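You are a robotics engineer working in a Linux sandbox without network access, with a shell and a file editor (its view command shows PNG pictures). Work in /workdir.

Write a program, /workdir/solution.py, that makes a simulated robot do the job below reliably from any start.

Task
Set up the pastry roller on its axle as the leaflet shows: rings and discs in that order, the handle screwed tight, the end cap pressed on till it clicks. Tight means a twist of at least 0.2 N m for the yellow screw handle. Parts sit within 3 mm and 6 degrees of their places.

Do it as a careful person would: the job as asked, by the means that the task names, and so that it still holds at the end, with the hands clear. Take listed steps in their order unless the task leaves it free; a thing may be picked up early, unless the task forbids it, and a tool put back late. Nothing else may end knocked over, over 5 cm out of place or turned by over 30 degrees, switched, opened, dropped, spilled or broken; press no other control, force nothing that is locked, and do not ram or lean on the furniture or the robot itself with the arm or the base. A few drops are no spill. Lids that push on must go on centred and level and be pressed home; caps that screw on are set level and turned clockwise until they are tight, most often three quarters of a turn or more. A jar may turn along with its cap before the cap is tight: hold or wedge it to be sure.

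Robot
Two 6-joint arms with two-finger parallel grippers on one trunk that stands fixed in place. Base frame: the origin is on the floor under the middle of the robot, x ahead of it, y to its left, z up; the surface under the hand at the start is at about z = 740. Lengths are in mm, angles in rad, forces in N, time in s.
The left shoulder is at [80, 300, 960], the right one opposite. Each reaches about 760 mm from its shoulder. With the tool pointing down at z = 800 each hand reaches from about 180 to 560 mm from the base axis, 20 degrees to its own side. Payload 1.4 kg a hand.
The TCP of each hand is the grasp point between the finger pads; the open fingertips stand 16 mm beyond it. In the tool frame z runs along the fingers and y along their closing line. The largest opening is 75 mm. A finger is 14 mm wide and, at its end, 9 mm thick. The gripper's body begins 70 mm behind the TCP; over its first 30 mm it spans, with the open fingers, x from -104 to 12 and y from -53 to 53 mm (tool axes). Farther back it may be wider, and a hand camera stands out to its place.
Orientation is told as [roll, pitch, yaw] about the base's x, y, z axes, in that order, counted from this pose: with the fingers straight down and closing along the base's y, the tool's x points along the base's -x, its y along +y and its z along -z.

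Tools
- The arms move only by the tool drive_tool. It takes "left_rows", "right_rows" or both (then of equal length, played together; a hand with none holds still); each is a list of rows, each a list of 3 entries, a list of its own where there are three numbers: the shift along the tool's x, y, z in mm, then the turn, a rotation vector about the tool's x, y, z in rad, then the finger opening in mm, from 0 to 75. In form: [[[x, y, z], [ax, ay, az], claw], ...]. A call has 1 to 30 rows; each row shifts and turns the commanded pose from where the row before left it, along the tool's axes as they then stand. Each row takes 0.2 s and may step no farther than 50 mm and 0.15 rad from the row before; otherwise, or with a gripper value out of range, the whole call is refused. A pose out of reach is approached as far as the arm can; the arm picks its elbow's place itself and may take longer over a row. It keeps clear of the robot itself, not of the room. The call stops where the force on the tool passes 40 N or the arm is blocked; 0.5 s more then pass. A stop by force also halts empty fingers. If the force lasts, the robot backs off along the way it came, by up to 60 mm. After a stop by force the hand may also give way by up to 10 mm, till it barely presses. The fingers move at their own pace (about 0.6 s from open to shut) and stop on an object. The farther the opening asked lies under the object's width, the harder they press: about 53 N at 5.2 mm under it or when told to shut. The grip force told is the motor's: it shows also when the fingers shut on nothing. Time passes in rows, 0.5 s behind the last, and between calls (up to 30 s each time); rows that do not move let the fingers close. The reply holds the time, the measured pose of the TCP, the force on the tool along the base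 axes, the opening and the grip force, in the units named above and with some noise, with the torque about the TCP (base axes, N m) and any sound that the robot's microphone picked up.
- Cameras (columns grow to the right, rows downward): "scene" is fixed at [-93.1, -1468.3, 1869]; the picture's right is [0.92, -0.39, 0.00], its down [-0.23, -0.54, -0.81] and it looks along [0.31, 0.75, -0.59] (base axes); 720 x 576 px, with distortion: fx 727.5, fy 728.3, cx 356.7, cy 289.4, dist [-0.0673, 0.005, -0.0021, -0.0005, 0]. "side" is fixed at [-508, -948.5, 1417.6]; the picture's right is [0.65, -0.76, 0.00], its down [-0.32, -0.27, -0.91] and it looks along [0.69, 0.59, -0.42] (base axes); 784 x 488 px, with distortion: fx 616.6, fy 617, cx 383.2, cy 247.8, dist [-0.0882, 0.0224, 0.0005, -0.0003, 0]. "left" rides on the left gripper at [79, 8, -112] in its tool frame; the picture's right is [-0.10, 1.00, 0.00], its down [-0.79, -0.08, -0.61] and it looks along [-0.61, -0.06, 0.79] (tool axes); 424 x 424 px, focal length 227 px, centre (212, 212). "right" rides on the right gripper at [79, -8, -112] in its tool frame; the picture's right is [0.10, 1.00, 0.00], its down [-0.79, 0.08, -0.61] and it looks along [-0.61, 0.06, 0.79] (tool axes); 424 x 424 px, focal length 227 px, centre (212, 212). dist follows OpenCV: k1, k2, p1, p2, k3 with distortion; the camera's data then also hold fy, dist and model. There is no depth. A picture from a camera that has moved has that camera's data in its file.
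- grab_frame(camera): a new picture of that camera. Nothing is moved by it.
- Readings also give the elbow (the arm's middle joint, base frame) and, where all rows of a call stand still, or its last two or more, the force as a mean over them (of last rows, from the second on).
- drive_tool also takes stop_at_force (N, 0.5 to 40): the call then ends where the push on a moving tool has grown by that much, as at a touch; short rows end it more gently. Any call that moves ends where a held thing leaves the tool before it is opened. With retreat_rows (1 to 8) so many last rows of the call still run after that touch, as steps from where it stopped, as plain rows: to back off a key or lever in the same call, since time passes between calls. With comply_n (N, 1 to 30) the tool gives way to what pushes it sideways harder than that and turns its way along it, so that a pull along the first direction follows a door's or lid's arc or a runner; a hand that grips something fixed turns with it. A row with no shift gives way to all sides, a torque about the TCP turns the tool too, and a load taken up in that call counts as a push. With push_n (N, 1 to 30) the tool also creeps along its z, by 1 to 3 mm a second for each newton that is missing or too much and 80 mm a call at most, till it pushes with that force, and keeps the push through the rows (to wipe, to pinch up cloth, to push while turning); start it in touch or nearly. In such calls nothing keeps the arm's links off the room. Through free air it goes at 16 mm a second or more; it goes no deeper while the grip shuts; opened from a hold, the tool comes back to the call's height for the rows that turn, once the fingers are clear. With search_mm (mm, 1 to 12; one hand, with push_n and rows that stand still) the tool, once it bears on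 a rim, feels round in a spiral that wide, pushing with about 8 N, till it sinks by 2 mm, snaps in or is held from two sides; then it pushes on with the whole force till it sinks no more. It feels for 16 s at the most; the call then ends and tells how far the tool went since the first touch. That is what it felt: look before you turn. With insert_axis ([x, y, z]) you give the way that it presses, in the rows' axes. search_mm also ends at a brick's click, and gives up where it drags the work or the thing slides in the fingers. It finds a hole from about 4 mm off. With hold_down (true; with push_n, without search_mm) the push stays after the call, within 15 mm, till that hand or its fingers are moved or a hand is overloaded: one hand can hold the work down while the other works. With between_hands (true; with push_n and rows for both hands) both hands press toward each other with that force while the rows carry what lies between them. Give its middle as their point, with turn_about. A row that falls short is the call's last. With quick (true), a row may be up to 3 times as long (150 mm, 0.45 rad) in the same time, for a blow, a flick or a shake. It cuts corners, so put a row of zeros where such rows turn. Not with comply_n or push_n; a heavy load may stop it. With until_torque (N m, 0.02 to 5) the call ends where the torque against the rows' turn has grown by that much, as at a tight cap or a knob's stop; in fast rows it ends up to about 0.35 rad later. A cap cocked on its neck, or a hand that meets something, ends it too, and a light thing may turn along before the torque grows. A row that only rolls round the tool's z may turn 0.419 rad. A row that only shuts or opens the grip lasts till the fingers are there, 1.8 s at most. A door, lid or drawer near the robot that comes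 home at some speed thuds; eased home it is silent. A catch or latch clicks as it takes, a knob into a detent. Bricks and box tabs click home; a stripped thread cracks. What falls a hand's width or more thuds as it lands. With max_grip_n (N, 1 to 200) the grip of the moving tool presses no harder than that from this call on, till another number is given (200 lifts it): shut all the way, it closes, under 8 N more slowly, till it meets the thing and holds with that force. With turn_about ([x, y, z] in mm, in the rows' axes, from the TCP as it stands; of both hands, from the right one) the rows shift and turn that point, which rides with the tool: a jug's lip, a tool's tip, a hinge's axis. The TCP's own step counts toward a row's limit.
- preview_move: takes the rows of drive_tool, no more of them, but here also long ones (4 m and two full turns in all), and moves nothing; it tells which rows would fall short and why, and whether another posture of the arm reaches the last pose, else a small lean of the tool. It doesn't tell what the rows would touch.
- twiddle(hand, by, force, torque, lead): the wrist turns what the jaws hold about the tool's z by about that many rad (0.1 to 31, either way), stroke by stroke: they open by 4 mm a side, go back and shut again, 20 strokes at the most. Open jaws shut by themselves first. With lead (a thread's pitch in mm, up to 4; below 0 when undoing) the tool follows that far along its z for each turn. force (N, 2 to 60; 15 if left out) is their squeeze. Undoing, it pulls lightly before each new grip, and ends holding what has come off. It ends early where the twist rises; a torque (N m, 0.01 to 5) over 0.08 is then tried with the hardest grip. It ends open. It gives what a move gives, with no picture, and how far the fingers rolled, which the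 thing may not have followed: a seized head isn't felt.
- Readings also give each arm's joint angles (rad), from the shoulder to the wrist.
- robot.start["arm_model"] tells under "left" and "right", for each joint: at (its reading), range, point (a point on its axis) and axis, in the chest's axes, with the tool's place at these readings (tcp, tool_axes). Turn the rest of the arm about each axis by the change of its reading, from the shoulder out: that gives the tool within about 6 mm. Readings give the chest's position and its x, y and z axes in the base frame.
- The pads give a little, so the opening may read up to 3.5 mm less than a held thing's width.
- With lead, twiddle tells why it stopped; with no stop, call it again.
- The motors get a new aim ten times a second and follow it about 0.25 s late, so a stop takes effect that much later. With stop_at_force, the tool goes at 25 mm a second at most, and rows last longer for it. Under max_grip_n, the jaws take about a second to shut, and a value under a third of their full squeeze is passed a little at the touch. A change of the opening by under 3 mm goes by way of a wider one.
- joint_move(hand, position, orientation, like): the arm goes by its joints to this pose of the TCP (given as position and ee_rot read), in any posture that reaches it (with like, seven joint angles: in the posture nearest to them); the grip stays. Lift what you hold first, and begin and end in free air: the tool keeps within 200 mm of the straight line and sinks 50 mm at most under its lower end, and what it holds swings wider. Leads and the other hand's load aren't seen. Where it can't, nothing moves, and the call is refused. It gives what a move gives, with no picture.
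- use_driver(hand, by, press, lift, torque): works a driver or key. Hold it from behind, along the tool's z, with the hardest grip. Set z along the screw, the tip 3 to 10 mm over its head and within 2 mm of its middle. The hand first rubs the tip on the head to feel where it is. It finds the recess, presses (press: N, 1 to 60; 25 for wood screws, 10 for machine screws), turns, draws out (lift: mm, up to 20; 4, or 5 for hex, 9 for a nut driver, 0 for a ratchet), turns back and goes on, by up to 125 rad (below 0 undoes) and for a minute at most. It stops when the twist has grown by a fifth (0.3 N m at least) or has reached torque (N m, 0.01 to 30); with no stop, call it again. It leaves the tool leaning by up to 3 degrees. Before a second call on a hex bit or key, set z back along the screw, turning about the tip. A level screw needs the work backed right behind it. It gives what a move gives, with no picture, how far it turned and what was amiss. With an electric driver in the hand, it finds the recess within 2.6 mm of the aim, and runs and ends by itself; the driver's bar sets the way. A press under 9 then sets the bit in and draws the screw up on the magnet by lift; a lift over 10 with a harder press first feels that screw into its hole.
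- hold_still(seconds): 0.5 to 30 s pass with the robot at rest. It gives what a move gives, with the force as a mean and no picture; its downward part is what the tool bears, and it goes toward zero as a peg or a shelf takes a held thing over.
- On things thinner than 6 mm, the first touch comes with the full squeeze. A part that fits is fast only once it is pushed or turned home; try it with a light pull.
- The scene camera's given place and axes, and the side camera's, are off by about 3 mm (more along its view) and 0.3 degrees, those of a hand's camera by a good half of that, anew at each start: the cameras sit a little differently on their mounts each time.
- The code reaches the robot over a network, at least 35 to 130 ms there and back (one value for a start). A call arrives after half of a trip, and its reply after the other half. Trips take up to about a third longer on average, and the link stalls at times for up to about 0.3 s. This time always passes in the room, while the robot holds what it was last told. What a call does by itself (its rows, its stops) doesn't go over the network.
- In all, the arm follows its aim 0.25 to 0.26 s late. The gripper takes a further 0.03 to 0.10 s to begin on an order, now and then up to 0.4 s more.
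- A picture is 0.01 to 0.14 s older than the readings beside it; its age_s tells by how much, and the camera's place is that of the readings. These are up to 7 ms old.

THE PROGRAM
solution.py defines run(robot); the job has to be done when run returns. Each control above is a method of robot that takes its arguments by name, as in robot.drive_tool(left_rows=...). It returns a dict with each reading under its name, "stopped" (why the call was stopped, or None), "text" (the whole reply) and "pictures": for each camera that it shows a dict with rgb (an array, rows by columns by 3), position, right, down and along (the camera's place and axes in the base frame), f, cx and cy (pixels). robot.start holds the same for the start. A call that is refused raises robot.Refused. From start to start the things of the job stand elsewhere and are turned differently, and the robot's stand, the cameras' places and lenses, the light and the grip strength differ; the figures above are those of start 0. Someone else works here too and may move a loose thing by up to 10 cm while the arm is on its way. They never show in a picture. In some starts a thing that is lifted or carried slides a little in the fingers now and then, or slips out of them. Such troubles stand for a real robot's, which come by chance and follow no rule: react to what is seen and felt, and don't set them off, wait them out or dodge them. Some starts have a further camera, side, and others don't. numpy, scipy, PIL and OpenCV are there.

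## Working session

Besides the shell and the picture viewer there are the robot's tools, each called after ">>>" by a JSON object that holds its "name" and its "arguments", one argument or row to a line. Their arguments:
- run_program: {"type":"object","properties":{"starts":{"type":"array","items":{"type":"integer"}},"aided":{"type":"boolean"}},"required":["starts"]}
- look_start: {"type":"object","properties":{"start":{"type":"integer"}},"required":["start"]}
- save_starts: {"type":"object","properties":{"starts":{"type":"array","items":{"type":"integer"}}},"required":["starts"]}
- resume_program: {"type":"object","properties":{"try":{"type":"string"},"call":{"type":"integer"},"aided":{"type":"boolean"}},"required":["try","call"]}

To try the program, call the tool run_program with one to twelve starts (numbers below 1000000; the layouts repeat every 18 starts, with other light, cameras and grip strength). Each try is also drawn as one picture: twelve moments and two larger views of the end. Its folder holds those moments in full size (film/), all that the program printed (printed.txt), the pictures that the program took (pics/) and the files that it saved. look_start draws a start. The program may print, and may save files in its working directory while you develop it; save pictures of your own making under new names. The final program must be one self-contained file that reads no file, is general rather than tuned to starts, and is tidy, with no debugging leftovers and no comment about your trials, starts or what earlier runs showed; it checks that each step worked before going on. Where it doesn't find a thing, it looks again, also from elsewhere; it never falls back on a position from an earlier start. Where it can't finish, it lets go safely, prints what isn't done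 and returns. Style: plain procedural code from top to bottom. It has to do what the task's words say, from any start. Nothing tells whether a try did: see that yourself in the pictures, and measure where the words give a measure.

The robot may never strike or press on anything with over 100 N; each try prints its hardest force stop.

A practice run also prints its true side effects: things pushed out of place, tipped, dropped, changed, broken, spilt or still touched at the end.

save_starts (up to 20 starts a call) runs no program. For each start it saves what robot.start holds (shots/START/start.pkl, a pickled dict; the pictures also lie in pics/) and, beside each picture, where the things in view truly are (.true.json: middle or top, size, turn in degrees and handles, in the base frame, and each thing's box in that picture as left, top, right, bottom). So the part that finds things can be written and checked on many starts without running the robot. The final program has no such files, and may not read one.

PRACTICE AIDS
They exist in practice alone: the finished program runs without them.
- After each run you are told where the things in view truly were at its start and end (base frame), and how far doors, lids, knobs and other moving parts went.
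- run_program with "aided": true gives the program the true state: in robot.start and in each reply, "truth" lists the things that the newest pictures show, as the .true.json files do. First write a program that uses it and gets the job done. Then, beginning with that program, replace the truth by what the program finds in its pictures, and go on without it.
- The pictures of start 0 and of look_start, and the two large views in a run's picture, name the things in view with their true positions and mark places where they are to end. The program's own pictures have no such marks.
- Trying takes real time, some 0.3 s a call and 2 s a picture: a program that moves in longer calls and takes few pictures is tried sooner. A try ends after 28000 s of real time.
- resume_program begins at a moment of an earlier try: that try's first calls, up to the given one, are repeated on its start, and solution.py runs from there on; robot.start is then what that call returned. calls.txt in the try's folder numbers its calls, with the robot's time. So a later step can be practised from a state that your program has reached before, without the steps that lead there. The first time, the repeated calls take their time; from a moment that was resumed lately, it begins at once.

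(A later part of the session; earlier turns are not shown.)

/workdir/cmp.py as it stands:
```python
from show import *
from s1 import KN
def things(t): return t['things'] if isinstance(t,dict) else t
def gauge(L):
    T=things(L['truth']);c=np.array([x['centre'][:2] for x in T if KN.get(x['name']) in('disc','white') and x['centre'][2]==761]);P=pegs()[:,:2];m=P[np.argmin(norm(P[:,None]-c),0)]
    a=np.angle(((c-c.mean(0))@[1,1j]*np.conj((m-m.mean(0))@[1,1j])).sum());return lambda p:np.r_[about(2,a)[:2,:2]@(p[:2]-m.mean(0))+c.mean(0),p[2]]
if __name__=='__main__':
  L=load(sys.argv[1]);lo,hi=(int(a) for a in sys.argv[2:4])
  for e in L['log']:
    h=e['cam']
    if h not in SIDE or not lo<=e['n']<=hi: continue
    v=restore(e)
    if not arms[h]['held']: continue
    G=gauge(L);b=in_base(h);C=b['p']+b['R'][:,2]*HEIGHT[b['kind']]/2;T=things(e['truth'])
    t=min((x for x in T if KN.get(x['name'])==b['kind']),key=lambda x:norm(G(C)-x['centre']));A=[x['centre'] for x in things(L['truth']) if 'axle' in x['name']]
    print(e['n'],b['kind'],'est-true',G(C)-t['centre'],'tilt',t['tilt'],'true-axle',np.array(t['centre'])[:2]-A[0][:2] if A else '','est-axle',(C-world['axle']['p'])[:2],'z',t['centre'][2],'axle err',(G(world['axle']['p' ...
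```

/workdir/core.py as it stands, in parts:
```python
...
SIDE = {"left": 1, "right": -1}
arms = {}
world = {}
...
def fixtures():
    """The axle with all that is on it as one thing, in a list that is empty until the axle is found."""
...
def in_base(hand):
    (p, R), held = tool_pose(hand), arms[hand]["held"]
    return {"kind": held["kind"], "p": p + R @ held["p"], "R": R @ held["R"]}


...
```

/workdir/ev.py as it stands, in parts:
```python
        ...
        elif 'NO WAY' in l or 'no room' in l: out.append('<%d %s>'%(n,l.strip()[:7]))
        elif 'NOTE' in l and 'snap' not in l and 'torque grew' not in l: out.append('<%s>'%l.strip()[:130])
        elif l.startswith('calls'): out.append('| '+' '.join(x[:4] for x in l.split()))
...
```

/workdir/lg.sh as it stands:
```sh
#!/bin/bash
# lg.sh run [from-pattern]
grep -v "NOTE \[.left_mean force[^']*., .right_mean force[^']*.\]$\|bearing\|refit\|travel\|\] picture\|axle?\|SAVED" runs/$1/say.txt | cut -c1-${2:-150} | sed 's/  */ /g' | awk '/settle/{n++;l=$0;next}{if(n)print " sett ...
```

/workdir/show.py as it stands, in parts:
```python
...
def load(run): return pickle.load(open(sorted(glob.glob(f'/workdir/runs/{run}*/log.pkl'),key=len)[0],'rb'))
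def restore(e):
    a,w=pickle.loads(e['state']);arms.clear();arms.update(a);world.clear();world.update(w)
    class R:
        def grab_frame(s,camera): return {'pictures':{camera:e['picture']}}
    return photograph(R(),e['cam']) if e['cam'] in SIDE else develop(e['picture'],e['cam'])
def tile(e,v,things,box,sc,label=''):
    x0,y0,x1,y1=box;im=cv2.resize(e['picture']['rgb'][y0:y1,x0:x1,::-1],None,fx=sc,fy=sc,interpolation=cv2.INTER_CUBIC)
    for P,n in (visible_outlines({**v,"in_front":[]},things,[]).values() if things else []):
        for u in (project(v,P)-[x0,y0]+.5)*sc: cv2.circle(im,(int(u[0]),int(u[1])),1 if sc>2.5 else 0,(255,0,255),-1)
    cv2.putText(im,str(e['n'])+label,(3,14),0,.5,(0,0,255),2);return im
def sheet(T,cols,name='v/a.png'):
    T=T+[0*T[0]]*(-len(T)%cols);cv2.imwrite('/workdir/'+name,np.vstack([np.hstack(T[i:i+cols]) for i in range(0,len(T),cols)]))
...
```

>>> {"name": "run_program", "arguments": {
  "starts": [54,57,60,64,65,66,67,68,69,70],
  "aided": true
}}

```text
start 54: the program ran to its end; ended at 686 s after 384 calls; force stops 0; side effects: none; picture: runs/021_start54/film.png
truly, at the start (base frame, mm): white guide ring middle [401.0, -313.0, 761.0], turned -94.0 degrees; yellow fluted disc middle [328.0, -135.0, 761.0], turned -94.0 degrees; orange ribbed ring middle [521.0, -450.0, 749.0], turned -167.0 degrees; yellow fluted disc middle [407.0, -227.0, 761.0], turned -94.0 degrees; green dotted ring middle [475.0, -41.0, 749.0], turned 1.0 degrees; yellow fluted disc middle [487.0, -320.0, 761.0], turned -94.0 degrees; blue grooved ring middle [320.0, -406.0, 749.0], turned 18.0 degrees; yellow fluted disc middle [322.0, -221.0, 761.0], turned -94.0 degrees; white guide ring middle [500.0, -148.0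, 761.0], turned -94.0 degrees; yellow screw handle middle [624.0, -367.0, 772.0], turned 151.0 degrees; black end cap middle [489.0, -537.0, 749.0], turned -15.0 degrees; clear gift box middle [383.0, 278.0, 758.0], turned -90.0 degrees; roller axle middle [388.0, -432.0, 844.0], turned -90.0 degrees; yellow pineapple cookie middle [326.0, 126.0, 757.0], turned -90.0 degrees; wooden peg board middle [407.0, -227.0, 751.0], turned -94.0 degrees; brown cocoa cookie middle [392.0, 126.0, 757.0], turned -90.0 degrees
truly, at the end (base frame, mm): white guide ring middle [388.0, -432.0, 819.0], turned -145.0 degrees; yellow fluted disc middle [388.0, -432.0, 913.0], turned -160.0 degrees; orange ribbed ring middle [388.0, -432.0, 843.0], turned 156.0 degrees; yellow fluted disc middle [388.0, -432.0, 885.0], turned -130.0 degrees; green dotted ring middle [388.0, -432.0, 871.0], turned -56.0 degrees; yellow fluted disc middle [388.0, -432.0, 829.0], turned -69.0 degrees; blue grooved ring middle [388.0, -432.0, 899.0], turned 36.0 degrees; yellow fluted disc middle [388.0, -432.0, 857.0], turned -160.0 degrees; white guide ring middle [388.0, -432.0, 923.0], turned -150.0 degrees; yellow screw handle middle [388.0, -432.0, 960.0], turned 156.0 degrees; black end cap middle [388.0, -432.0, 992.0], turned -37.0 degrees; roller axle middle [388.0, -432.0, 844.0], turned -93.0 degrees; clear gift box middle [383.0, 278.0, 758.0], turned -90.0 degrees; red divider strip middle [517.0, 373.0, 760.0], turned -90.0 degrees
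The roller is set up.

start 57: the program ran to its end; ended at 962 s after 530 calls; force stops 0; side effects: none; picture: runs/021_start57/film.png
truly, at the start (base frame, mm): white guide ring middle [442.0, 25.0, 761.0], turned -48.0 degrees; yellow fluted disc middle [263.0, 96.0, 761.0], turned -48.0 degrees; orange ribbed ring middle [519.0, -25.0, 749.0], turned -25.0 degrees; yellow fluted disc middle [385.0, 89.0, 761.0], turned -48.0 degrees; green dotted ring middle [670.0, 55.0, 749.0], turned -82.0 degrees; yellow fluted disc middle [506.0, 83.0, 761.0], turned -48.0 degrees; blue grooved ring middle [400.0, -77.0, 754.0], turned -55.0 degrees; yellow fluted disc middle [321.0, 32.0, 761.0], turned -48.0 degrees; white guide ring middle [392.0, 211.0, 761.0], turned -48.0 degrees; yellow screw handle middle [578.0, -155.0, 772.0], turned -90.0 degrees; black end cap middle [514.0, -210.0, 749.0], turned -32.0 degrees; brown cocoa cookie middle [257.0, 436.0, 757.0], turned -45.0 degrees; yellow pineapple cookie middle [304.0, 389.0, 757.0], turned -45.0 degrees; yellow pineapple cookie middle [211.0, 389.0, 757.0], turned -45.0 degrees; white sugar cookie middle [164.0, 342.0, 757.0], turned -45.0 degrees; leaflet middle [275.0, 696.0, 873.0], turned -45.0 degrees
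truly, at the end (base frame, mm): white guide ring middle [509.0, -101.0, 923.0], turned -70.0 degrees; yellow fluted disc middle [509.0, -102.0, 829.0], turned -113.0 degrees; orange ribbed ring middle [509.0, -101.0, 843.0], turned 15.0 degrees; yellow fluted disc middle [509.0, -102.0, 913.0], turned -62.0 degrees; green dotted ring middle [509.0, -102.0, 871.0], turned -95.0 degrees; yellow fluted disc middle [509.0, -102.0, 885.0], turned -90.0 degrees; blue grooved ring middle [509.0, -101.0, 899.0], turned -83.0 degrees; yellow fluted disc middle [509.0, -102.0, 857.0], turned -89.0 degrees; white guide ring middle [509.0, -101.0, 819.0], turned -74.0 degrees; yellow screw handle middle [509.0, -102.0, 960.0], turned 153.0 degrees; black end cap middle [509.0, -102.0, 992.0], turned -19.0 degrees; brown cocoa cookie middle [257.0, 436.0, 757.0], turned -45.0 degrees; yellow pineapple cookie middle [211.0, 389.0, 757.0], turned -45.0 degrees; white sugar cookie middle [164.0, 342.0, 757.0], turned -45.0 degrees; yellow pineapple cookie middle [304.0, 389.0, 757.0], turned -45.0 degrees; leaflet middle [275.0, 696.0, 873.0], turned -45.0 degrees
The roller is set up.

start 60: the program ran to its end; ended at 708 s after 371 calls; force stops 0; side effects: none; picture: runs/021_start60/film.png
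truly, at the start (base frame, mm): white guide ring middle [419.0, -217.0, 761.0], turned -90.0 degrees; yellow fluted disc middle [334.0, -44.0, 761.0], turned -90.0 degrees; orange ribbed ring middle [565.0, -438.0, 749.0], turned -6.0 degrees; yellow fluted disc middle [420.0, -131.0, 761.0], turned -90.0 degrees; green dotted ring middle [462.0, -485.0, 749.0], turned -100.0 degrees; yellow fluted disc middle [505.0, -217.0, 761.0], turned -90.0 degrees; blue grooved ring middle [469.0, -328.0, 749.0], turned 156.0 degrees; yellow fluted disc middle [334.0, -130.0, 761.0], turned -90.0 degrees; white guide ring middle [506.0, -45.0, 761.0], turned -90.0 degrees; yellow screw handle middle [377.0, -478.0, 772.0], turned 165.0 degrees; black end cap middle [629.0, -477.0, 749.0], turned -90.0 degrees; roller axle middle [388.0, -382.0, 844.0], turned -90.0 degrees; clear gift box middle [383.0, 328.0, 758.0], turned -90.0 degrees; yellow pineapple cookie middle [326.0, 176.0, 757.0], turned -90.0 degrees; brown cocoa cookie middle [392.0, 176.0, 757.0], turned -90.0 degrees; brown cocoa cookie middle [326.0, 110.0, 757.0], turned -90.0 degrees
truly, at the end (base frame, mm): white guide ring middle [388.0, -382.0, 819.0], turned -140.0 degrees; yellow fluted disc middle [388.0, -382.0, 913.0], turned -150.0 degrees; orange ribbed ring middle [388.0, -382.0, 843.0], turned -6.0 degrees; yellow fluted disc middle [388.0, -382.0, 829.0], turned -122.0 degrees; green dotted ring middle [388.0, -382.0, 871.0], turned -91.0 degrees; yellow fluted disc middle [388.0, -382.0, 857.0], turned -152.0 degrees; blue grooved ring middle [388.0, -382.0, 899.0], turned 140.0 degrees; yellow fluted disc middle [388.0, -382.0, 885.0], turned -152.0 degrees; white guide ring middle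 [388.0, -382.0, 923.0], turned -138.0 degrees; yellow screw handle middle [388.0, -382.0, 960.0], turned 97.0 degrees; black end cap middle [629.0, -477.0, 749.0], turned -90.0 degrees; roller axle middle [388.0, -382.0, 844.0], turned -93.0 degrees; clear gift box middle [383.0, 328.0, 758.0], turned -90.0 degrees; yellow pineapple cookie middle [326.0, 176.0, 757.0], turned -90.0 degrees; red divider strip middle [517.0, 423.0, 760.0], turned -90.0 degrees
Not finished: the end cap lies out of reach. Still to go on: end cap.

start 64: the program ran to its end; ended at 677 s after 370 calls; force stops 0; side effects: none; picture: runs/021_start64/film.png
truly, at the start (base frame, mm): white guide ring middle [410.0, -378.0, 761.0], turned -87.0 degrees; yellow fluted disc middle [315.0, -210.0, 761.0], turned -87.0 degrees; orange ribbed ring middle [492.0, -525.0, 749.0], turned -9.0 degrees; yellow fluted disc middle [406.0, -292.0, 761.0], turned -87.0 degrees; green dotted ring middle [612.0, -474.0, 749.0], turned -64.0 degrees; yellow fluted disc middle [496.0, -373.0, 761.0], turned -87.0 degrees; blue grooved ring middle [425.0, -91.0, 749.0], turned 30.0 degrees; yellow fluted disc middle [320.0, -296.0, 761.0], turned -87.0 degrees; white guide ring middle [487.0, -201.0, 761.0], turned -87.0 degrees; yellow screw handle middle [606.0, -240.0, 772.0], turned 105.0 degrees; black end cap middle [601.0, -295.0, 749.0], turned -109.0 degrees; roller axle middle [388.0, -482.0, 844.0], turned -90.0 degrees; clear gift box middle [383.0, 228.0, 758.0], turned -90.0 degrees; wooden peg board middle [406.0, -292.0, 751.0], turned -87.0 degrees; red divider strip middle [517.0, 323.0, 760.0], turned -90.0 degrees; yellow pineapple cookie middle [326.0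, 76.0, 757.0], turned -90.0 degrees
truly, at the end (base frame, mm): white guide ring middle [388.0, -482.0, 819.0], turned -86.0 degrees; yellow fluted disc middle [388.0, -482.0, 913.0], turned -168.0 degrees; orange ribbed ring middle [388.0, -482.0, 843.0], turned -44.0 degrees; yellow fluted disc middle [388.0, -482.0, 857.0], turned -106.0 degrees; green dotted ring middle [388.0, -482.0, 871.0], turned -78.0 degrees; yellow fluted disc middle [388.0, -482.0, 885.0], turned -78.0 degrees; blue grooved ring middle [388.0, -482.0, 899.0], turned -33.0 degrees; yellow fluted disc middle [388.0, -482.0, 829.0], turned -76.0 degrees; white guide ring middle [388.0, -482.0, 923.0], turned -163.0 degrees; yellow screw handle middle [388.0, -482.0, 960.0], turned 84.0 degrees; black end cap middle [388.0, -482.0, 993.0], turned -138.0 degrees; roller axle middle [388.0, -482.0, 844.0], turned -93.0 degrees; wooden peg board middle [405.0, -292.0, 751.0], turned -87.0 degrees; clear gift box middle [383.0, 228.0, 758.0], turned -90.0 degrees
The roller is set up.

start 65: the program ran to its end; ended at 918 s after 465 calls; force stops 0; side effects: none; picture: runs/021_start65/film.png
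truly, at the start (base frame, mm): white guide ring middle [450.0, 21.0, 761.0], turned -45.0 degrees; yellow fluted disc middle [267.0, 82.0, 761.0], turned -45.0 degrees; orange ribbed ring middle [489.0, 210.0, 749.0], turned -67.0 degrees; yellow fluted disc middle [389.0, 82.0, 761.0], turned -45.0 degrees; green dotted ring middle [555.0, 155.0, 749.0], turned 2.0 degrees; yellow fluted disc middle [511.0, 82.0, 761.0], turned -45.0 degrees; blue grooved ring middle [350.0, -89.0, 749.0], turned 22.0 degrees; yellow fluted disc middle [328.0, 21.0, 761.0], turned -45.0 degrees; white guide ring middle [389.0, 204.0, 761.0], turned -45.0 degrees; yellow screw handle middle [563.0, 25.0, 772.0], turned 10.0 degrees; black end cap middle [633.0, 36.0, 749.0], turned -66.0 degrees; yellow pineapple cookie middle [164.0, 249.0, 757.0], turned -45.0 degrees; brown cocoa cookie middle [211.0, 296.0, 757.0], turned -45.0 degrees; wooden peg board middle [389.0, 82.0, 751.0], turned -45.0 degrees; brown cocoa cookie middle [117.0, 202.0, 757.0], turned -45.0 degrees; roller axle middle [509.0, -102.0, 844.0], turned -45.0 degrees
truly, at the end (base frame, mm): white guide ring middle [509.0, -102.0, 819.0], turned -32.0 degrees; yellow fluted disc middle [510.0, -102.0, 885.0], turned -114.0 degrees; orange ribbed ring middle [509.0, -102.0, 843.0], turned -149.0 degrees; yellow fluted disc middle [509.0, -102.0, 913.0], turned -85.0 degrees; green dotted ring middle [509.0, -102.0, 871.0], turned -45.0 degrees; yellow fluted disc middle [509.0, -102.0, 829.0], turned -25.0 degrees; blue grooved ring middle [509.0, -102.0, 899.0], turned -1.0 degrees; yellow fluted disc middle [509.0, -102.0, 857.0], turned -84.0 degrees; white guide ring middle [509.0, -102.0, 923.0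], turned -110.0 degrees; yellow screw handle middle [509.0, -102.0, 960.0], turned 85.0 degrees; black end cap middle [509.0, -102.0, 993.0], turned -91.0 degrees; brown cocoa cookie middle [257.0, 436.0, 757.0], turned -45.0 degrees; yellow pineapple cookie middle [211.0, 389.0, 757.0], turned -45.0 degrees; yellow pineapple cookie middle [304.0, 389.0, 757.0], turned -45.0 degrees; white sugar cookie middle [164.0, 342.0, 757.0], turned -45.0 degrees; leaflet middle [275.0, 696.0, 873.0], turned -45.0 degrees
The roller is set up.

start 66: the program ran to its end; ended at 1075 s after 671 calls; force stops 0; side effects: none; picture: runs/021_start66/film.png
truly, at the start (base frame, mm): white guide ring middle [414.0, 127.0, 761.0], turned -45.0 degrees; yellow fluted disc middle [232.0, 188.0, 761.0], turned -45.0 degrees; orange ribbed ring middle [610.0, 38.0, 749.0], turned -37.0 degrees; yellow fluted disc middle [354.0, 188.0, 761.0], turned -45.0 degrees; green dotted ring middle [547.0, 216.0, 749.0], turned 65.0 degrees; yellow fluted disc middle [475.0, 188.0, 761.0], turned -45.0 degrees; blue grooved ring middle [307.0, 376.0, 749.0], turned -148.0 degrees; yellow fluted disc middle [293.0, 127.0, 761.0], turned -45.0 degrees; white guide ring middle [354.0, 310.0, 761.0], turned -45.0 degrees; yellow screw handle middle [523.0, 79.0, 772.0], turned -8.0 degrees; black end cap middle [523.0, 287.0, 749.0], turned 162.0 degrees; wooden peg board middle [354.0, 188.0, 751.0], turned -45.0 degrees; brown cocoa cookie middle [175.0, 402.0, 757.0], turned -45.0 degrees; yellow pineapple cookie middle [129.0, 355.0, 757.0], turned -45.0 degrees; roller axle middle [474.0, 4.0, 844.0], turned -45.0 degrees; brown cocoa cookie middle [82.0, 308.0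, 757.0], turned -45.0 degrees
truly, at the end (base frame, mm): white guide ring middle [474.0, 4.0, 923.0], turned -86.0 degrees; yellow fluted disc middle [474.0, 4.0, 913.0], turned -127.0 degrees; orange ribbed ring middle [474.0, 4.0, 843.0], turned -44.0 degrees; yellow fluted disc middle [474.0, 4.0, 857.0], turned -79.0 degrees; green dotted ring middle [474.0, 4.0, 871.0], turned 36.0 degrees; yellow fluted disc middle [474.0, 4.0, 885.0], turned -99.0 degrees; blue grooved ring middle [474.0, 4.0, 899.0], turned -153.0 degrees; yellow fluted disc middle [474.0, 4.0, 829.0], turned -79.0 degrees; white guide ring middle [474.0, 4.0, 819.0], turned -81.0 degrees; yellow screw handle middle [474.0, 4.0, 960.0], turned -45.0 degrees; black end cap middle [474.0, 4.0, 992.0], turned 128.0 degrees; yellow pineapple cookie middle [175.0, 495.0, 757.0], turned -45.0 degrees; brown cocoa cookie middle [175.0, 402.0, 757.0], turned -45.0 degrees; yellow pineapple cookie middle [269.0, 495.0, 757.0], turned -45.0 degrees; white sugar cookie middle [129.0, 448.0, 757.0], turned -45.0 degrees; brown cocoa cookie middle [222.0, 542.0, 757.0], turned -45.0 degrees
The roller is set up.

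start 67: the program ran to its end; ended at 890 s after 463 calls; force stops 0; side effects: none; picture: runs/021_start67/film.png
truly, at the start (base frame, mm): white guide ring middle [433.0, -11.0, 761.0], turned -49.0 degrees; yellow fluted disc middle [256.0, 64.0, 761.0], turned -49.0 degrees; orange ribbed ring middle [633.0, -131.0, 749.0], turned 21.0 degrees; yellow fluted disc middle [377.0, 54.0, 761.0], turned -49.0 degrees; green dotted ring middle [295.0, 223.0, 749.0], turned -135.0 degrees; yellow fluted disc middle [499.0, 45.0, 761.0], turned -49.0 degrees; blue grooved ring middle [321.0, 120.0, 765.0], turned -49.0 degrees; yellow fluted disc middle [312.0, -2.0, 761.0], turned -49.0 degrees; white guide ring middle [387.0, 175.0, 761.0], turned -49.0 degrees; yellow screw handle middle [585.0, 134.0, 772.0], turned -21.0 degrees; black end cap middle [625.0, -35.0, 749.0], turned 70.0 degrees; brown cocoa cookie middle [211.0, 296.0, 757.0], turned -45.0 degrees; yellow pineapple cookie middle [164.0, 249.0, 757.0], turned -45.0 degrees; brown cocoa cookie middle [117.0, 202.0, 757.0], turned -45.0 degrees; wooden peg board middle [377.0, 54.0, 751.0], turned -49.0 degrees; long cookie tray middle [187.0, 319.0, 744.0], turned -45.0 degrees
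truly, at the end (base frame, mm): white guide ring middle [509.0, -102.0, 819.0], turned -64.0 degrees; yellow fluted disc middle [509.0, -101.0, 885.0], turned -116.0 degrees; orange ribbed ring middle [509.0, -102.0, 843.0], turned 29.0 degrees; yellow fluted disc middle [509.0, -102.0, 913.0], turned -87.0 degrees; green dotted ring middle [509.0, -101.0, 871.0], turned 180.0 degrees; yellow fluted disc middle [509.0, -101.0, 857.0], turned -23.0 degrees; blue grooved ring middle [509.0, -102.0, 899.0], turned -95.0 degrees; yellow fluted disc middle [509.0, -101.0, 829.0], turned -94.0 degrees; white guide ring middle [509.0, -102.0, 923.0], turned -75.0 degrees; yellow screw handle middle [509.0, -102.0, 960.0], turned -48.0 degrees; black end cap middle [509.0, -102.0, 993.0], turned 35.0 degrees; brown cocoa cookie middle [257.0, 436.0, 757.0], turned -45.0 degrees; yellow pineapple cookie middle [211.0, 389.0, 757.0], turned -45.0 degrees; yellow pineapple cookie middle [304.0, 389.0, 757.0], turned -45.0 degrees; white sugar cookie middle [164.0, 342.0, 757.0], turned -45.0 degrees; leaflet middle [275.0, 696.0, 873.0], turned -45.0 degrees
The roller is set up.

start 68: the program ran to its end; ended at 834 s after 430 calls; force stops 0; side effects: none; picture: runs/021_start68/film.png
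truly, at the start (base frame, mm): white guide ring middle [412.0, 31.0, 761.0], turned -48.0 degrees; yellow fluted disc middle [233.0, 101.0, 761.0], turned -48.0 degrees; orange ribbed ring middle [271.0, 283.0, 749.0], turned -75.0 degrees; yellow fluted disc middle [355.0, 95.0, 761.0], turned -48.0 degrees; green dotted ring middle [567.0, -90.0, 749.0], turned -149.0 degrees; yellow fluted disc middle [476.0, 89.0, 761.0], turned -48.0 degrees; blue grooved ring middle [538.0, 207.0, 749.0], turned -132.0 degrees; yellow fluted disc middle [291.0, 37.0, 761.0], turned -48.0 degrees; white guide ring middle [361.0, 217.0, 761.0], turned -48.0 degrees; yellow screw handle middle [557.0, 16.0, 772.0], turned 65.0 degrees; black end cap middle [619.0, -29.0, 749.0], turned 129.0 degrees; wooden peg board middle [355.0, 95.0, 751.0], turned -48.0 degrees; roller axle middle [474.0, -66.0, 844.0], turned -45.0 degrees; brown cocoa cookie middle [175.0, 331.0, 757.0], turned -45.0 degrees; yellow pineapple cookie middle [129.0, 284.0, 757.0], turned -45.0 degrees; long cookie tray middle [152.0, 354.0, 744.0], turned -45.0 degrees
truly, at the end (base frame, mm): white guide ring middle [474.0, -67.0, 819.0], turned -83.0 degrees; yellow fluted disc middle [474.0, -67.0, 913.0], turned -138.0 degrees; orange ribbed ring middle [474.0, -67.0, 843.0], turned -118.0 degrees; yellow fluted disc middle [474.0, -66.0, 829.0], turned -78.0 degrees; green dotted ring middle [474.0, -66.0, 871.0], turned -144.0 degrees; yellow fluted disc middle [474.0, -67.0, 857.0], turned -17.0 degrees; blue grooved ring middle [474.0, -67.0, 899.0], turned -164.0 degrees; yellow fluted disc middle [474.0, -66.0, 885.0], turned -79.0 degrees; white guide ring middle [474.0, -67.0, 923.0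], turned -101.0 degrees; yellow screw handle middle [474.0, -66.0, 960.0], turned 115.0 degrees; black end cap middle [474.0, -66.0, 993.0], turned 92.0 degrees; brown cocoa cookie middle [222.0, 471.0, 757.0], turned -45.0 degrees; yellow pineapple cookie middle [175.0, 424.0, 757.0], turned -45.0 degrees; yellow pineapple cookie middle [269.0, 424.0, 757.0], turned -45.0 degrees; white sugar cookie middle [129.0, 378.0, 757.0], turned -45.0 degrees; brown cocoa cookie middle [175.0, 331.0, 757.0], turned -45.0 degrees
The roller is set up.

start 69: the program ran to its end; ended at 877 s after 445 calls; force stops 0; side effects: none; picture: runs/021_start69/film.png
truly, at the start (base frame, mm): white guide ring middle [389.0, 120.0, 761.0], turned -44.0 degrees; yellow fluted disc middle [205.0, 178.0, 761.0], turned -44.0 degrees; orange ribbed ring middle [489.0, 18.0, 749.0], turned 46.0 degrees; yellow fluted disc middle [327.0, 180.0, 761.0], turned -44.0 degrees; green dotted ring middle [586.0, 73.0, 749.0], turned 112.0 degrees; yellow fluted disc middle [449.0, 182.0, 761.0], turned -44.0 degrees; blue grooved ring middle [411.0, 332.0, 749.0], turned 136.0 degrees; yellow fluted disc middle [267.0, 118.0, 761.0], turned -44.0 degrees; white guide ring middle [325.0, 302.0, 761.0], turned -44.0 degrees; yellow screw handle middle [546.0, 153.0, 772.0], turned -138.0 degrees; black end cap middle [558.0, -103.0, 749.0], turned 47.0 degrees; roller axle middle [438.0, -31.0, 844.0], turned -45.0 degrees; wooden peg board middle [327.0, 180.0, 751.0], turned -44.0 degrees; yellow pineapple cookie middle [233.0, 460.0, 757.0], turned -45.0 degrees; long cookie tray middle [117.0, 390.0, 744.0], turned -45.0 degrees; leaflet middle [617.0, 348.0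, 873.0], turned -49.0 degrees
truly, at the end (base frame, mm): white guide ring middle [438.0, -31.0, 819.0], turned -86.0 degrees; yellow fluted disc middle [438.0, -31.0, 913.0], turned -120.0 degrees; orange ribbed ring middle [438.0, -31.0, 843.0], turned 126.0 degrees; yellow fluted disc middle [438.0, -31.0, 857.0], turned -68.0 degrees; green dotted ring middle [438.0, -31.0, 871.0], turned 101.0 degrees; yellow fluted disc middle [438.0, -31.0, 885.0], turned -91.0 degrees; blue grooved ring middle [438.0, -31.0, 899.0], turned 87.0 degrees; yellow fluted disc middle [438.0, -31.0, 829.0], turned -75.0 degrees; white guide ring middle [438.0, -31.0, 923.0], turned -98.0 degrees; yellow screw handle middle [438.0, -31.0, 960.0], turned 173.0 degrees; black end cap middle [438.0, -31.0, 993.0], turned 61.0 degrees; yellow pineapple cookie middle [233.0, 460.0, 757.0], turned -45.0 degrees; brown cocoa cookie middle [187.0, 506.0, 757.0], turned -45.0 degrees; yellow pineapple cookie middle [140.0, 460.0, 757.0], turned -45.0 degrees; brown cocoa cookie middle [140.0, 366.0, 757.0], turned -45.0 degrees; long cookie tray middle [117.0, 390.0, 744.0], turned -45.0 degrees
The roller is set up.

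start 70: the program ran to its end; ended at 729 s after 399 calls; force stops 0; side effects: none; picture: runs/021_start70/film.png
truly, at the start (base frame, mm): white guide ring middle [413.0, -333.0, 761.0], turned -103.0 degrees; yellow fluted disc middle [367.0, -146.0, 761.0], turned -103.0 degrees; orange ribbed ring middle [303.0, -360.0, 754.0], turned 142.0 degrees; yellow fluted disc middle [432.0, -249.0, 761.0], turned -103.0 degrees; green dotted ring middle [432.0, -548.0, 753.0], turned -39.0 degrees; yellow fluted disc middle [496.0, -352.0, 761.0], turned -103.0 degrees; blue grooved ring middle [455.0, -104.0, 753.0], turned -151.0 degrees; yellow fluted disc middle [348.0, -230.0, 761.0], turned -103.0 degrees; white guide ring middle [534.0, -184.0, 761.0], turned -103.0 degrees; yellow screw handle middle [581.0, -573.0, 772.0], turned -38.0 degrees; black end cap middle [620.0, -292.0, 749.0], turned 104.0 degrees; clear gift box middle [383.0, 228.0, 758.0], turned -90.0 degrees; roller axle middle [388.0, -482.0, 844.0], turned -90.0 degrees; red divider strip middle [517.0, 323.0, 760.0], turned -90.0 degrees; yellow pineapple cookie middle [326.0, 76.0, 757.0], turned -90.0 degrees; brown cocoa cookie middle [392.0, 76.0, 757.0], turned -90.0 degrees
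truly, at the end (base frame, mm): white guide ring middle [388.0, -482.0, 923.0], turned -161.0 degrees; yellow fluted disc middle [388.0, -482.0, 829.0], turned -169.0 degrees; orange ribbed ring middle [388.0, -482.0, 843.0], turned 170.0 degrees; yellow fluted disc middle [388.0, -482.0, 913.0], turned -142.0 degrees; green dotted ring middle [388.0, -482.0, 871.0], turned -50.0 degrees; yellow fluted disc middle [388.0, -482.0, 885.0], turned -80.0 degrees; blue grooved ring middle [388.0, -482.0, 899.0], turned 167.0 degrees; yellow fluted disc middle [388.0, -482.0, 857.0], turned -143.0 degrees; white guide ring middle [388.0, -482.0, 819.0], turned -157.0 degrees; yellow screw handle middle [388.0, -482.0, 960.0], turned -82.0 degrees; black end cap middle [388.0, -482.0, 992.0], turned 72.0 degrees; roller axle middle [388.0, -482.0, 844.0], turned -92.0 degrees; clear gift box middle [383.0, 228.0, 758.0], turned -90.0 degrees; wooden peg board middle [430.0, -249.0, 751.0], turned -103.0 degrees
The roller is set up.
```

```bash
cd /workdir && python3 ev.py 021; tail -22 runs/021_start60/say.txt | cut -c1-160
```

```text
021_start54 wR dR oR <83 seen 3mm 0.07> SEARCH-orange oR dR gR dR bR dR wR hR thr-6 T0.24 T0.52 cR snap15 | call 384 real 1045 cpu 60.3
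021_start57 SEARCH-disc wR <42 gripoff 4mm 0.00rad 0.81> dR oL oL oL dR dR <163 gripoff 4mm 0.01rad 0.91> gL gL dL s bL dL wL wL wL SEARCH-handle SEARCH-handle SEARCH-handle SEARCH-handle SEARCH-handle hR hR s s thr-7 T0.22 T0.35 T0.65 cR snap15 | call 530 real 1271 cpu 96.1
021_start60 wR dR oR dR gR dR bR dR wR hR <244 gripoff 5mm 0.01rad 0.93> s s thr-7 T0.22 T0.44 c- | call 371 real 960. cpu 59.3
021_start64 wR dR oR dR gR dR bR dR wR hR thr-8 T0.34 T0.53 cR snap15 | call 370 real 1001 cpu 54.0
021_start65 wR dR oL oL dR dR gL gL dR dR bR dR s wR hR <272 no room> hR thr-8 T0.23 T0.56 <419 axle [ 2.  2. -1.] 0.89> cL cL <424 seen 0mm 0.00> c- DRAG cL snap20 | call 465 real 1197 cpu 105.
021_start66 wR <42 gripoff 5mm 0.02rad 0.75> dR <65 gripoff 3mm 0.01rad 0.87> oR dR <[111] NOTE ["right hand out of reach, approached as far as the arm can: row 2 (row 2: the arm would meet the robot's body; short b> <[113] NOTE ["right hand out of reach, approached as far as the arm can: row 2 (row 2: the arm would meet the robot's body; short b> <[115] NOTE ["right hand out of reach, approached as far as the arm can: row 1 (row 1: the arm would meet the robot's body; short b> <[117] NOTE ["right hand out of reach, approached as far as the arm can: row 1 (row 1: the arm would meet the robot's body; short b> <[119] NOTE ["right hand out of reach, approached as far as the arm can: row 1 (row 1: the arm would meet the robot's body; short b> <[121] NOTE ["right hand out of reach, approached as far as the arm can: row 1 (row 1: the arm would meet the robot's body; short b> <[123] NOTE ["right hand out of reach, approached as far as the arm can: row 1 (row 1: the arm would meet the robot's body; short b> <[125] NOTE ["right hand out of reach, approached as far as the arm can: row 1 (row 1: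 the arm would meet the robot's body; short b> <[127] NOTE ["right hand out of reach, approached as far as the arm can: row 1 (row 1: the arm would meet the robot's body; short b> <[129] NOTE ["right hand out of reach, approached as far as the arm can: row 1 (row 1: the arm would meet the robot's body; short b> SEARCH-disc dR <146 gripoff 4mm 0.01rad 0.82> gL gL dL bL dR dR <[259] NOTE ["right hand out of reach, approached as far as the arm can: row 1 (row 1: the arm would meet the robot's body; short b> <[261] NOTE ["right hand out of reach, approached as far as the arm can: row 3 (row 3: the arm would meet the robot's body; short b> <[263] NOTE ["right hand out of reach, approached as far as the arm can: row 1 (row 1: the arm would meet the robot's body; short b> <[265] NOTE ["right hand out of reach, approached as far as the arm can: row 1 (row 1: the arm would meet the robot's body; short b> <[267] NOTE ["right hand out of reach, approached as far as the arm can: row 1 (row 1: the arm would meet the robot's body; short b> <[269] NOTE ["right hand out of reach, approached as far as the arm can: row 1 (row 1: the arm would meet the robot's body; short b> <[271] NOTE ["right hand out of reach, approached as far as the arm can: row 1 (row 1: the arm would meet the robot's body; short b> <[273] NOTE ["right hand out of reach, approached as far as the arm can: row 1 (row 1: the arm would meet the robot's body; short b> <[275] NOTE ["right hand out of reach, approached as far as the arm can: row 1 (row 1: the arm would meet the robot's body; short b> <[277] NOTE ["right hand out of reach, approached as far as the arm can: row 1 (row 1: the arm would meet the robot's body; short b> SEARCH-disc dR <[288] NOTE ["right hand out of reach, approached as far as the arm can: row 1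 (row 1: the arm would meet the robot's body; short b> <[290] NOTE ["right hand out of reach, approached as far as the arm can: row 3 (row 3: the arm would meet the robot's body; short b> <[292] NOTE ["right hand out of reach, approached as far as the arm can: row 1 (row 1: the arm would meet the robot's body; short b> <[294] NOTE ["right hand out of reach, approached as far as the arm can: row 1 (row 1: the arm would meet the robot's body; short b> <[296] NOTE ["right hand out of reach, approached as far as the arm can: row 1 (row 1: the arm would meet the robot's body; short b> <[298] NOTE ["right hand out of reach, approached as far as the arm can: row 1 (row 1: the arm would meet the robot's body; short b> <[300] NOTE ["right hand out of reach, approached as far as the arm can: row 1 (row 1: the arm would meet the robot's body; short b> <[302] NOTE ["right hand out of reach, approached as far as the arm can: row 1 (row 1: the arm would meet the robot's body; short b> <[304] NOTE ["right hand out of reach, approached as far as the arm can: row 1 (row 1: the arm would meet the robot's body; short b> <[306] NOTE ["right hand out of reach, approached as far as the arm can: row 1 (row 1: the arm would meet the robot's body; short b> SEARCH-disc dR <[317] NOTE ["right hand out of reach, approached as far as the arm can: row 3 (row 3: the arm would meet the robot's body; short b> <[319] NOTE ["right hand out of reach, approached as far as the arm can: row 1 (row 1: the arm would meet the robot's body; short b> <[321] NOTE ["right hand out of reach, approached as far as the arm can: row 1 (row 1: the arm would meet the robot's body; short b> <[323] NOTE ["right hand out of reach, approached as far as the arm can: row 1 (row 1: the arm would meet the robot's body; short b> <[325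] NOTE ["right hand out of reach, approached as far as the arm can: row 1 (row 1: the arm would meet the robot's body; short b> <[327] NOTE ["right hand out of reach, approached as far as the arm can: row 1 (row 1: the arm would meet the robot's body; short b> <[329] NOTE ["right hand out of reach, approached as far as the arm can: row 1 (row 1: the arm would meet the robot's body; short b> <[331] NOTE ["right hand out of reach, approached as far as the arm can: row 1 (row 1: the arm would meet the robot's body; short b> <[333] NOTE ["right hand out of reach, approached as far as the arm can: row 1 (row 1: the arm would meet the robot's body; short b> <[335] NOTE ["right hand out of reach, approached as far as the arm can: row 1 (row 1: the arm would meet the robot's body; short b> SEARCH-disc dR <[346] NOTE ["right hand out of reach, approached as far as the arm can: row 2 (row 2: the arm would meet the robot's body; short b> <[348] NOTE ["right hand out of reach, approached as far as the arm can: row 1 (row 1: the arm would meet the robot's body; short b> <[350] NOTE ["right hand out of reach, approached as far as the arm can: row 1 (row 1: the arm would meet the robot's body; short b> <[352] NOTE ["right hand out of reach, approached as far as the arm can: row 1 (row 1: the arm would meet the robot's body; short b> <[354] NOTE ["right hand out of reach, approached as far as the arm can: row 1 (row 1: the arm would meet the robot's body; short b> <[356] NOTE ["right hand out of reach, approached as far as the arm can: row 1 (row 1: the arm would meet the robot's body; short b> <[358] NOTE ["right hand out of reach, approached as far as the arm can: row 1 (row 1: the arm would meet the robot's body; short b> <[360] NOTE ["right hand out of reach, approached as far as the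 arm can: row 1 (row 1: the arm would meet the robot's body; short b> <[362] NOTE ["right hand out of reach, approached as far as the arm can: row 1 (row 1: the arm would meet the robot's body; short b> <[364] NOTE ["right hand out of reach, approached as far as the arm can: row 1 (row 1: the arm would meet the robot's body; short b> SEARCH-disc dR <[375] NOTE ["right hand out of reach, approached as far as the arm can: row 3 (row 3: the arm would meet the robot's body; short b> <[377] NOTE ["right hand out of reach, approached as far as the arm can: row 1 (row 1: the arm would meet the robot's body; short b> <[379] NOTE ["right hand out of reach, approached as far as the arm can: row 1 (row 1: the arm would meet the robot's body; short b> <[381] NOTE ["right hand out of reach, approached as far as the arm can: row 1 (row 1: the arm would meet the robot's body; short b> <[383] NOTE ["right hand out of reach, approached as far as the arm can: row 1 (row 1: the arm would meet the robot's body; short b> <[385] NOTE ["right hand out of reach, approached as far as the arm can: row 1 (row 1: the arm would meet the robot's body; short b> <[387] NOTE ["right hand out of reach, approached as far as the arm can: row 1 (row 1: the arm would meet the robot's body; short b> <[389] NOTE ["right hand out of reach, approached as far as the arm can: row 1 (row 1: the arm would meet the robot's body; short b> <[391] NOTE ["right hand out of reach, approached as far as the arm can: row 1 (row 1: the arm would meet the robot's body; short b> <[393] NOTE ["right hand out of reach, approached as far as the arm can: row 1 (row 1: the arm would meet the robot's body; short b> SEARCH-disc dR <[404] NOTE ["right hand out of reach, approached as far as the arm can: row 3 (row 3: the arm would meet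 the robot's body; short b> <[406] NOTE ["right hand out of reach, approached as far as the arm can: row 1 (row 1: the arm would meet the robot's body; short b> <[408] NOTE ["right hand out of reach, approached as far as the arm can: row 1 (row 1: the arm would meet the robot's body; short b> <[410] NOTE ["right hand out of reach, approached as far as the arm can: row 1 (row 1: the arm would meet the robot's body; short b> <[412] NOTE ["right hand out of reach, approached as far as the arm can: row 1 (row 1: the arm would meet the robot's body; short b> <[414] NOTE ["right hand out of reach, approached as far as the arm can: row 1 (row 1: the arm would meet the robot's body; short b> <[416] NOTE ["right hand out of reach, approached as far as the arm can: row 1 (row 1: the arm would meet the robot's body; short b> <[418] NOTE ["right hand out of reach, approached as far as the arm can: row 1 (row 1: the arm would meet the robot's body; short b> <[420] NOTE ["right hand out of reach, approached as far as the arm can: row 1 (row 1: the arm would meet the robot's body; short b> <[422] NOTE ["right hand out of reach, approached as far as the arm can: row 1 (row 1: the arm would meet the robot's body; short b> SEARCH-disc dR <[434] NOTE ["right hand out of reach, approached as far as the arm can: row 1 (row 1: the arm would meet the robot's body; short b> <[436] NOTE ["right hand out of reach, approached as far as the arm can: row 1 (row 1: the arm would meet the robot's body; short b> <[438] NOTE ["right hand out of reach, approached as far as the arm can: row 1 (row 1: the arm would meet the robot's body; short b> <[440] NOTE ["right hand out of reach, approached as far as the arm can: row 1 (row 1: the arm would meet the robot's body; short b> <[442] NOTE ["right hand out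 of reach, approached as far as the arm can: row 1 (row 1: the arm would meet the robot's body; short b> <[444] NOTE ["right hand out of reach, approached as far as the arm can: row 1 (row 1: the arm would meet the robot's body; short b> <[446] NOTE ["right hand out of reach, approached as far as the arm can: row 1 (row 1: the arm would meet the robot's body; short b> <[448] NOTE ["right hand out of reach, approached as far as the arm can: row 1 (row 1: the arm would meet the robot's body; short b> <[450] NOTE ["right hand out of reach, approached as far as the arm can: row 1 (row 1: the arm would meet the robot's body; short b> SEARCH-disc dR <[464] NOTE ["right hand out of reach, approached as far as the arm can: row 1 (row 1: the arm would meet the robot's body; short b> <471 slid 5mm 0.04rad 0.88> wR hL hL s s thr-6 T0.28 T0.71 cL snap15 | call 670 real 1421 cpu 99.5
021_start67 wR dR s oR dR s gR dR bR dR wR <241 gripoff 4mm 0.01rad 0.86> hR s s thr-7 T0.32 T0.58 cL cL* cR cR snap15 | call 463 real 1169 cpu 91.0
021_start68 wR dR oR dR gR dR bL bL dR dR wR hR s s thr-7 T0.29 T0.63 SEARCH-cap cR snap20 | call 430 real 1106 cpu 89.5
021_start69 wR dR oL oL dL <135 slid 3mm 0.02rad 0.85> gL dL bL dL* dR dR wR <286 axle [-0. -0.  1.] 0.37> hR s s thr-6 T0.26 T0.69 cR snap15 | call 445 real 1190 cpu 99.5
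021_start70 wR dR oR dR gR gR dR bR dR wR hR s s thr-9 T0.24 T0.40 cR snap10 | call 399 real 997. cpu 59.2
 [363] NOTE ['stopped in row 3 (right hand): the torque grew by the amount asked; the commanded pose is now the measured one']
  twist 0.44 0.06
 [369] picture right
  on axle handle [ 0.39 -0.99 -1.09] [-0.01  0.01  1.  ] 1.00 1
SAVED a_10 at call 369
PLAN cap [ 627.22 -474.04  740.  ] None
Traceback (most recent call last):
  File "solution.py", line 1778, in run
    mount(robot, kind)
    ~~~~~^^^^^^^^^^^^^
  File "solution.py", line 1727, in mount
    hand = fetch(robot, kind)
  File "solution.py", line 1565, in fetch
    drag(robot, part)
    ~~~~^^^^^^^^^^^^^
  File "solution.py", line 1533, in drag
    raise Unfinished(f"the {NAMES[part['kind']]} lies out of reach")
<run_path>.Unfinished: the end cap lies out of reach

  travel left 1 50.0 [ 213.28  457.82 1070.  ]
  travel right 2 22.0 [ 210.68 -451.38 1066.63]
calls 371 real 960.2927165031433 cpu 59.355521296
```

```bash
cd /workdir && sed -i "s/out.append('<%s>'%l.strip()\[:130\])/(out.append('<%s>'%l.strip()[:130]) if sum('NOTE' in o for o in out)<3 else out.append('!'))/" ev.py && ./lg.sh 021_start66 260 | sed -n '/PLAN disc/,$p' | grep -n "" | sed -n 28,42p; grep -A12 "\[83\]" runs/021_start54/say.txt | cut -c1-150;  sed -n '/SAVED a_10/,$p' runs/021_start65/say.txt | grep -v "settle\|travel\|refit\|bearing" | cut -c1-150 | head -24
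```

```text
28: [113] NOTE ["right hand out of reach, approached as far as the arm can: row 2 (row 2: the arm would meet the robot's body; short by 5.0 mm and 0.0 rad)"]
29: settle x1 [ 1.22 -1.55 25.81]
30: [115] NOTE ["right hand out of reach, approached as far as the arm can: row 1 (row 1: the arm would meet the robot's body; short by 12.0 mm and 0.0 rad)"]
31: settle x1 [ 2.74 1.71 27.1 ]
32: [117] NOTE ["right hand out of reach, approached as far as the arm can: row 1 (row 1: the arm would meet the robot's body; short by 12.0 mm and 0.017 rad)"]
33: settle x1 [ 2.84 1.63 25.86]
34: [119] NOTE ["right hand out of reach, approached as far as the arm can: row 1 (row 1: the arm would meet the robot's body; short by 15.0 mm and 0.017 rad)"]
35: settle x1 [ 3.05 3.81 25.99]
36: [121] NOTE ["right hand out of reach, approached as far as the arm can: row 1 (row 1: the arm would meet the robot's body; short by 12.0 mm and 0.017 rad)"]
37: settle x1 [ 3.31 5.26 24.89]
38: [123] NOTE ["right hand out of reach, approached as far as the arm can: row 1 (row 1: the arm would meet the robot's body; short by 14.0 mm and 0.017 rad)"]
39: settle x1 [ 3.73 5.13 24.1 ]
40: [125] NOTE ["right hand out of reach, approached as far as the arm can: row 1 (row 1: the arm would meet the robot's body; short by 11.0 mm and 0.017 rad)"]
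41: settle x1 [ 3.77 5.56 23.87]
42: [127] NOTE ["right hand out of reach, approached as far as the arm can: row 1 (row 1: the arm would meet the robot's body; short by 12.0 mm and 0.017 rad)"]
 [83] picture right
  bearing [0. 0. 0.] [0. 0. 0.] [0. 0. 0. 0. 0.] [0]
  seen orange [ 511.79 -453.6   740.  ] [-2.54 -0.59  0.  ] [0. 0. 1.] 0.07 True [ 0.   -0.04  0.07]
 SEARCH orange [ 514.33 -453.01  740.  ]
  travel right 1 22.0 [ 503.54 -373.47  853.07]
 [85] picture right
  bearing [0.34 2.47 4.69] [0.04 0.81 0.  ] [0.   0.59 0.   0.   0.  ] [16]
  refit 17 [-0.08 -0.4  -1.06  0.27 -3.12  0.04 -0.84  1.46] rms 1.15
PLAN orange [ 457.18 -435.96  740.  ] ('right', np.float64(0.36831955043588566), np.float64(0.17453292519943295), None)
  travel right 3 22.0 [ 456.37 -436.27  803.47]
 [88] picture right
  bearing [-1.44 -2.57 -0.87] [ 0.89 -0.7   0.05] [0.79 0.41 0.   0.   0.  ] [241]
  refit 18 [ 0.71  1.44  1.28 -1.92  3.2  -0.57  0.    0.  ] rms 1.18
SAVED a_10 at call 419
PLAN cap [638.48  33.9  740.  ] ('left', np.float64(-0.7802032075068968), np.float64(0.8726646259971648), None)
PLAN cap [638.48  33.9  740.  ] ('left', np.float64(-0.7802032075068968), np.float64(0.8726646259971648), None)
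 [424] picture left
  seen cap [638.48  33.9  740.  ] [ 0. -0.  0.] [0. 0. 1.] 0.00 True [ 0.   -0.12  0.  ]
PLAN cap [700.22  20.88 740.  ] None
DRAG left [700.22  20.88 740.  ] [-44.08  60.68   0.  ] [ 0.64 -0.4  -0.65] 0.22395779080357162
 [426] picture left
  seen cap [700.57  20.87 740.  ] [ 0.35 -0.01  0.  ] [0. 0. 1.] 0.97 True [0.85 0.85 0.97]
  hooked [ 4.19 -4.01  5.12] [-2.6  1.2  2.7]
  drawn [ 2.38 -7.85  2.9 ] [ 2.8 -2.8  0.5]
 [434] picture left
  seen cap [658.16  86.6  740.  ] [1.67 5.06 0.  ] [0. 0. 1.] 0.99 True [0.74 0.7  1.  ]
PLAN cap [658.16  86.6  740.  ] ('left', np.float64(-0.34268032371866464), np.float64(0.8726646259971648), None)
 [436] picture left
  seen cap [656.9   87.87 740.  ] [-1.26  1.27  0.  ] [0. 0. 1.] 1.00 True [0.88 0.88 1.  ]
  grip 26.2 [ 1.08 -1.09  0.22]
 [443] picture left
  hold [11.82  0.01 12.96] [0.86 0.05 0.21] [ 0.    0.   -0.01] 0.87 0.87 26.2
 [445] picture left
  hold [12.68  0.06 13.17] [ 0.09  0.05 -0.13] [ 0. -0. -0.] 0.84 0.84 26.2
 [447] picture left
  hold [12.76  0.11 13.04] [ 0.02 -0.03 -0.11] [ 0.  0. -0.] 0.85 0.85 26.2
  sink [ 0.14 -1.06  2.59] [ 4.3 -4.   1.8]
```

```bash
cd /workdir && cat > t40.py <<'E'
from cmp import *
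T=[]
for a in sys.argv[1:]:
    run,n=a.split(':');L=load(run);e=[e for e in L['log'] if e['n']==int(n)][0];v=restore(e);h=e['cam']
    th=[world['board']]+fixtures()+world['parts']
    if h in SIDE and arms[h]['held']: th.append(in_base(h))
    T.append(tile(e,v,th,[0,0,424,300],1.5,' '+run))
sheet(T,2)
E
python3 t40.py 021_start54:83 021_start65:424
```

```text
(no output)
```

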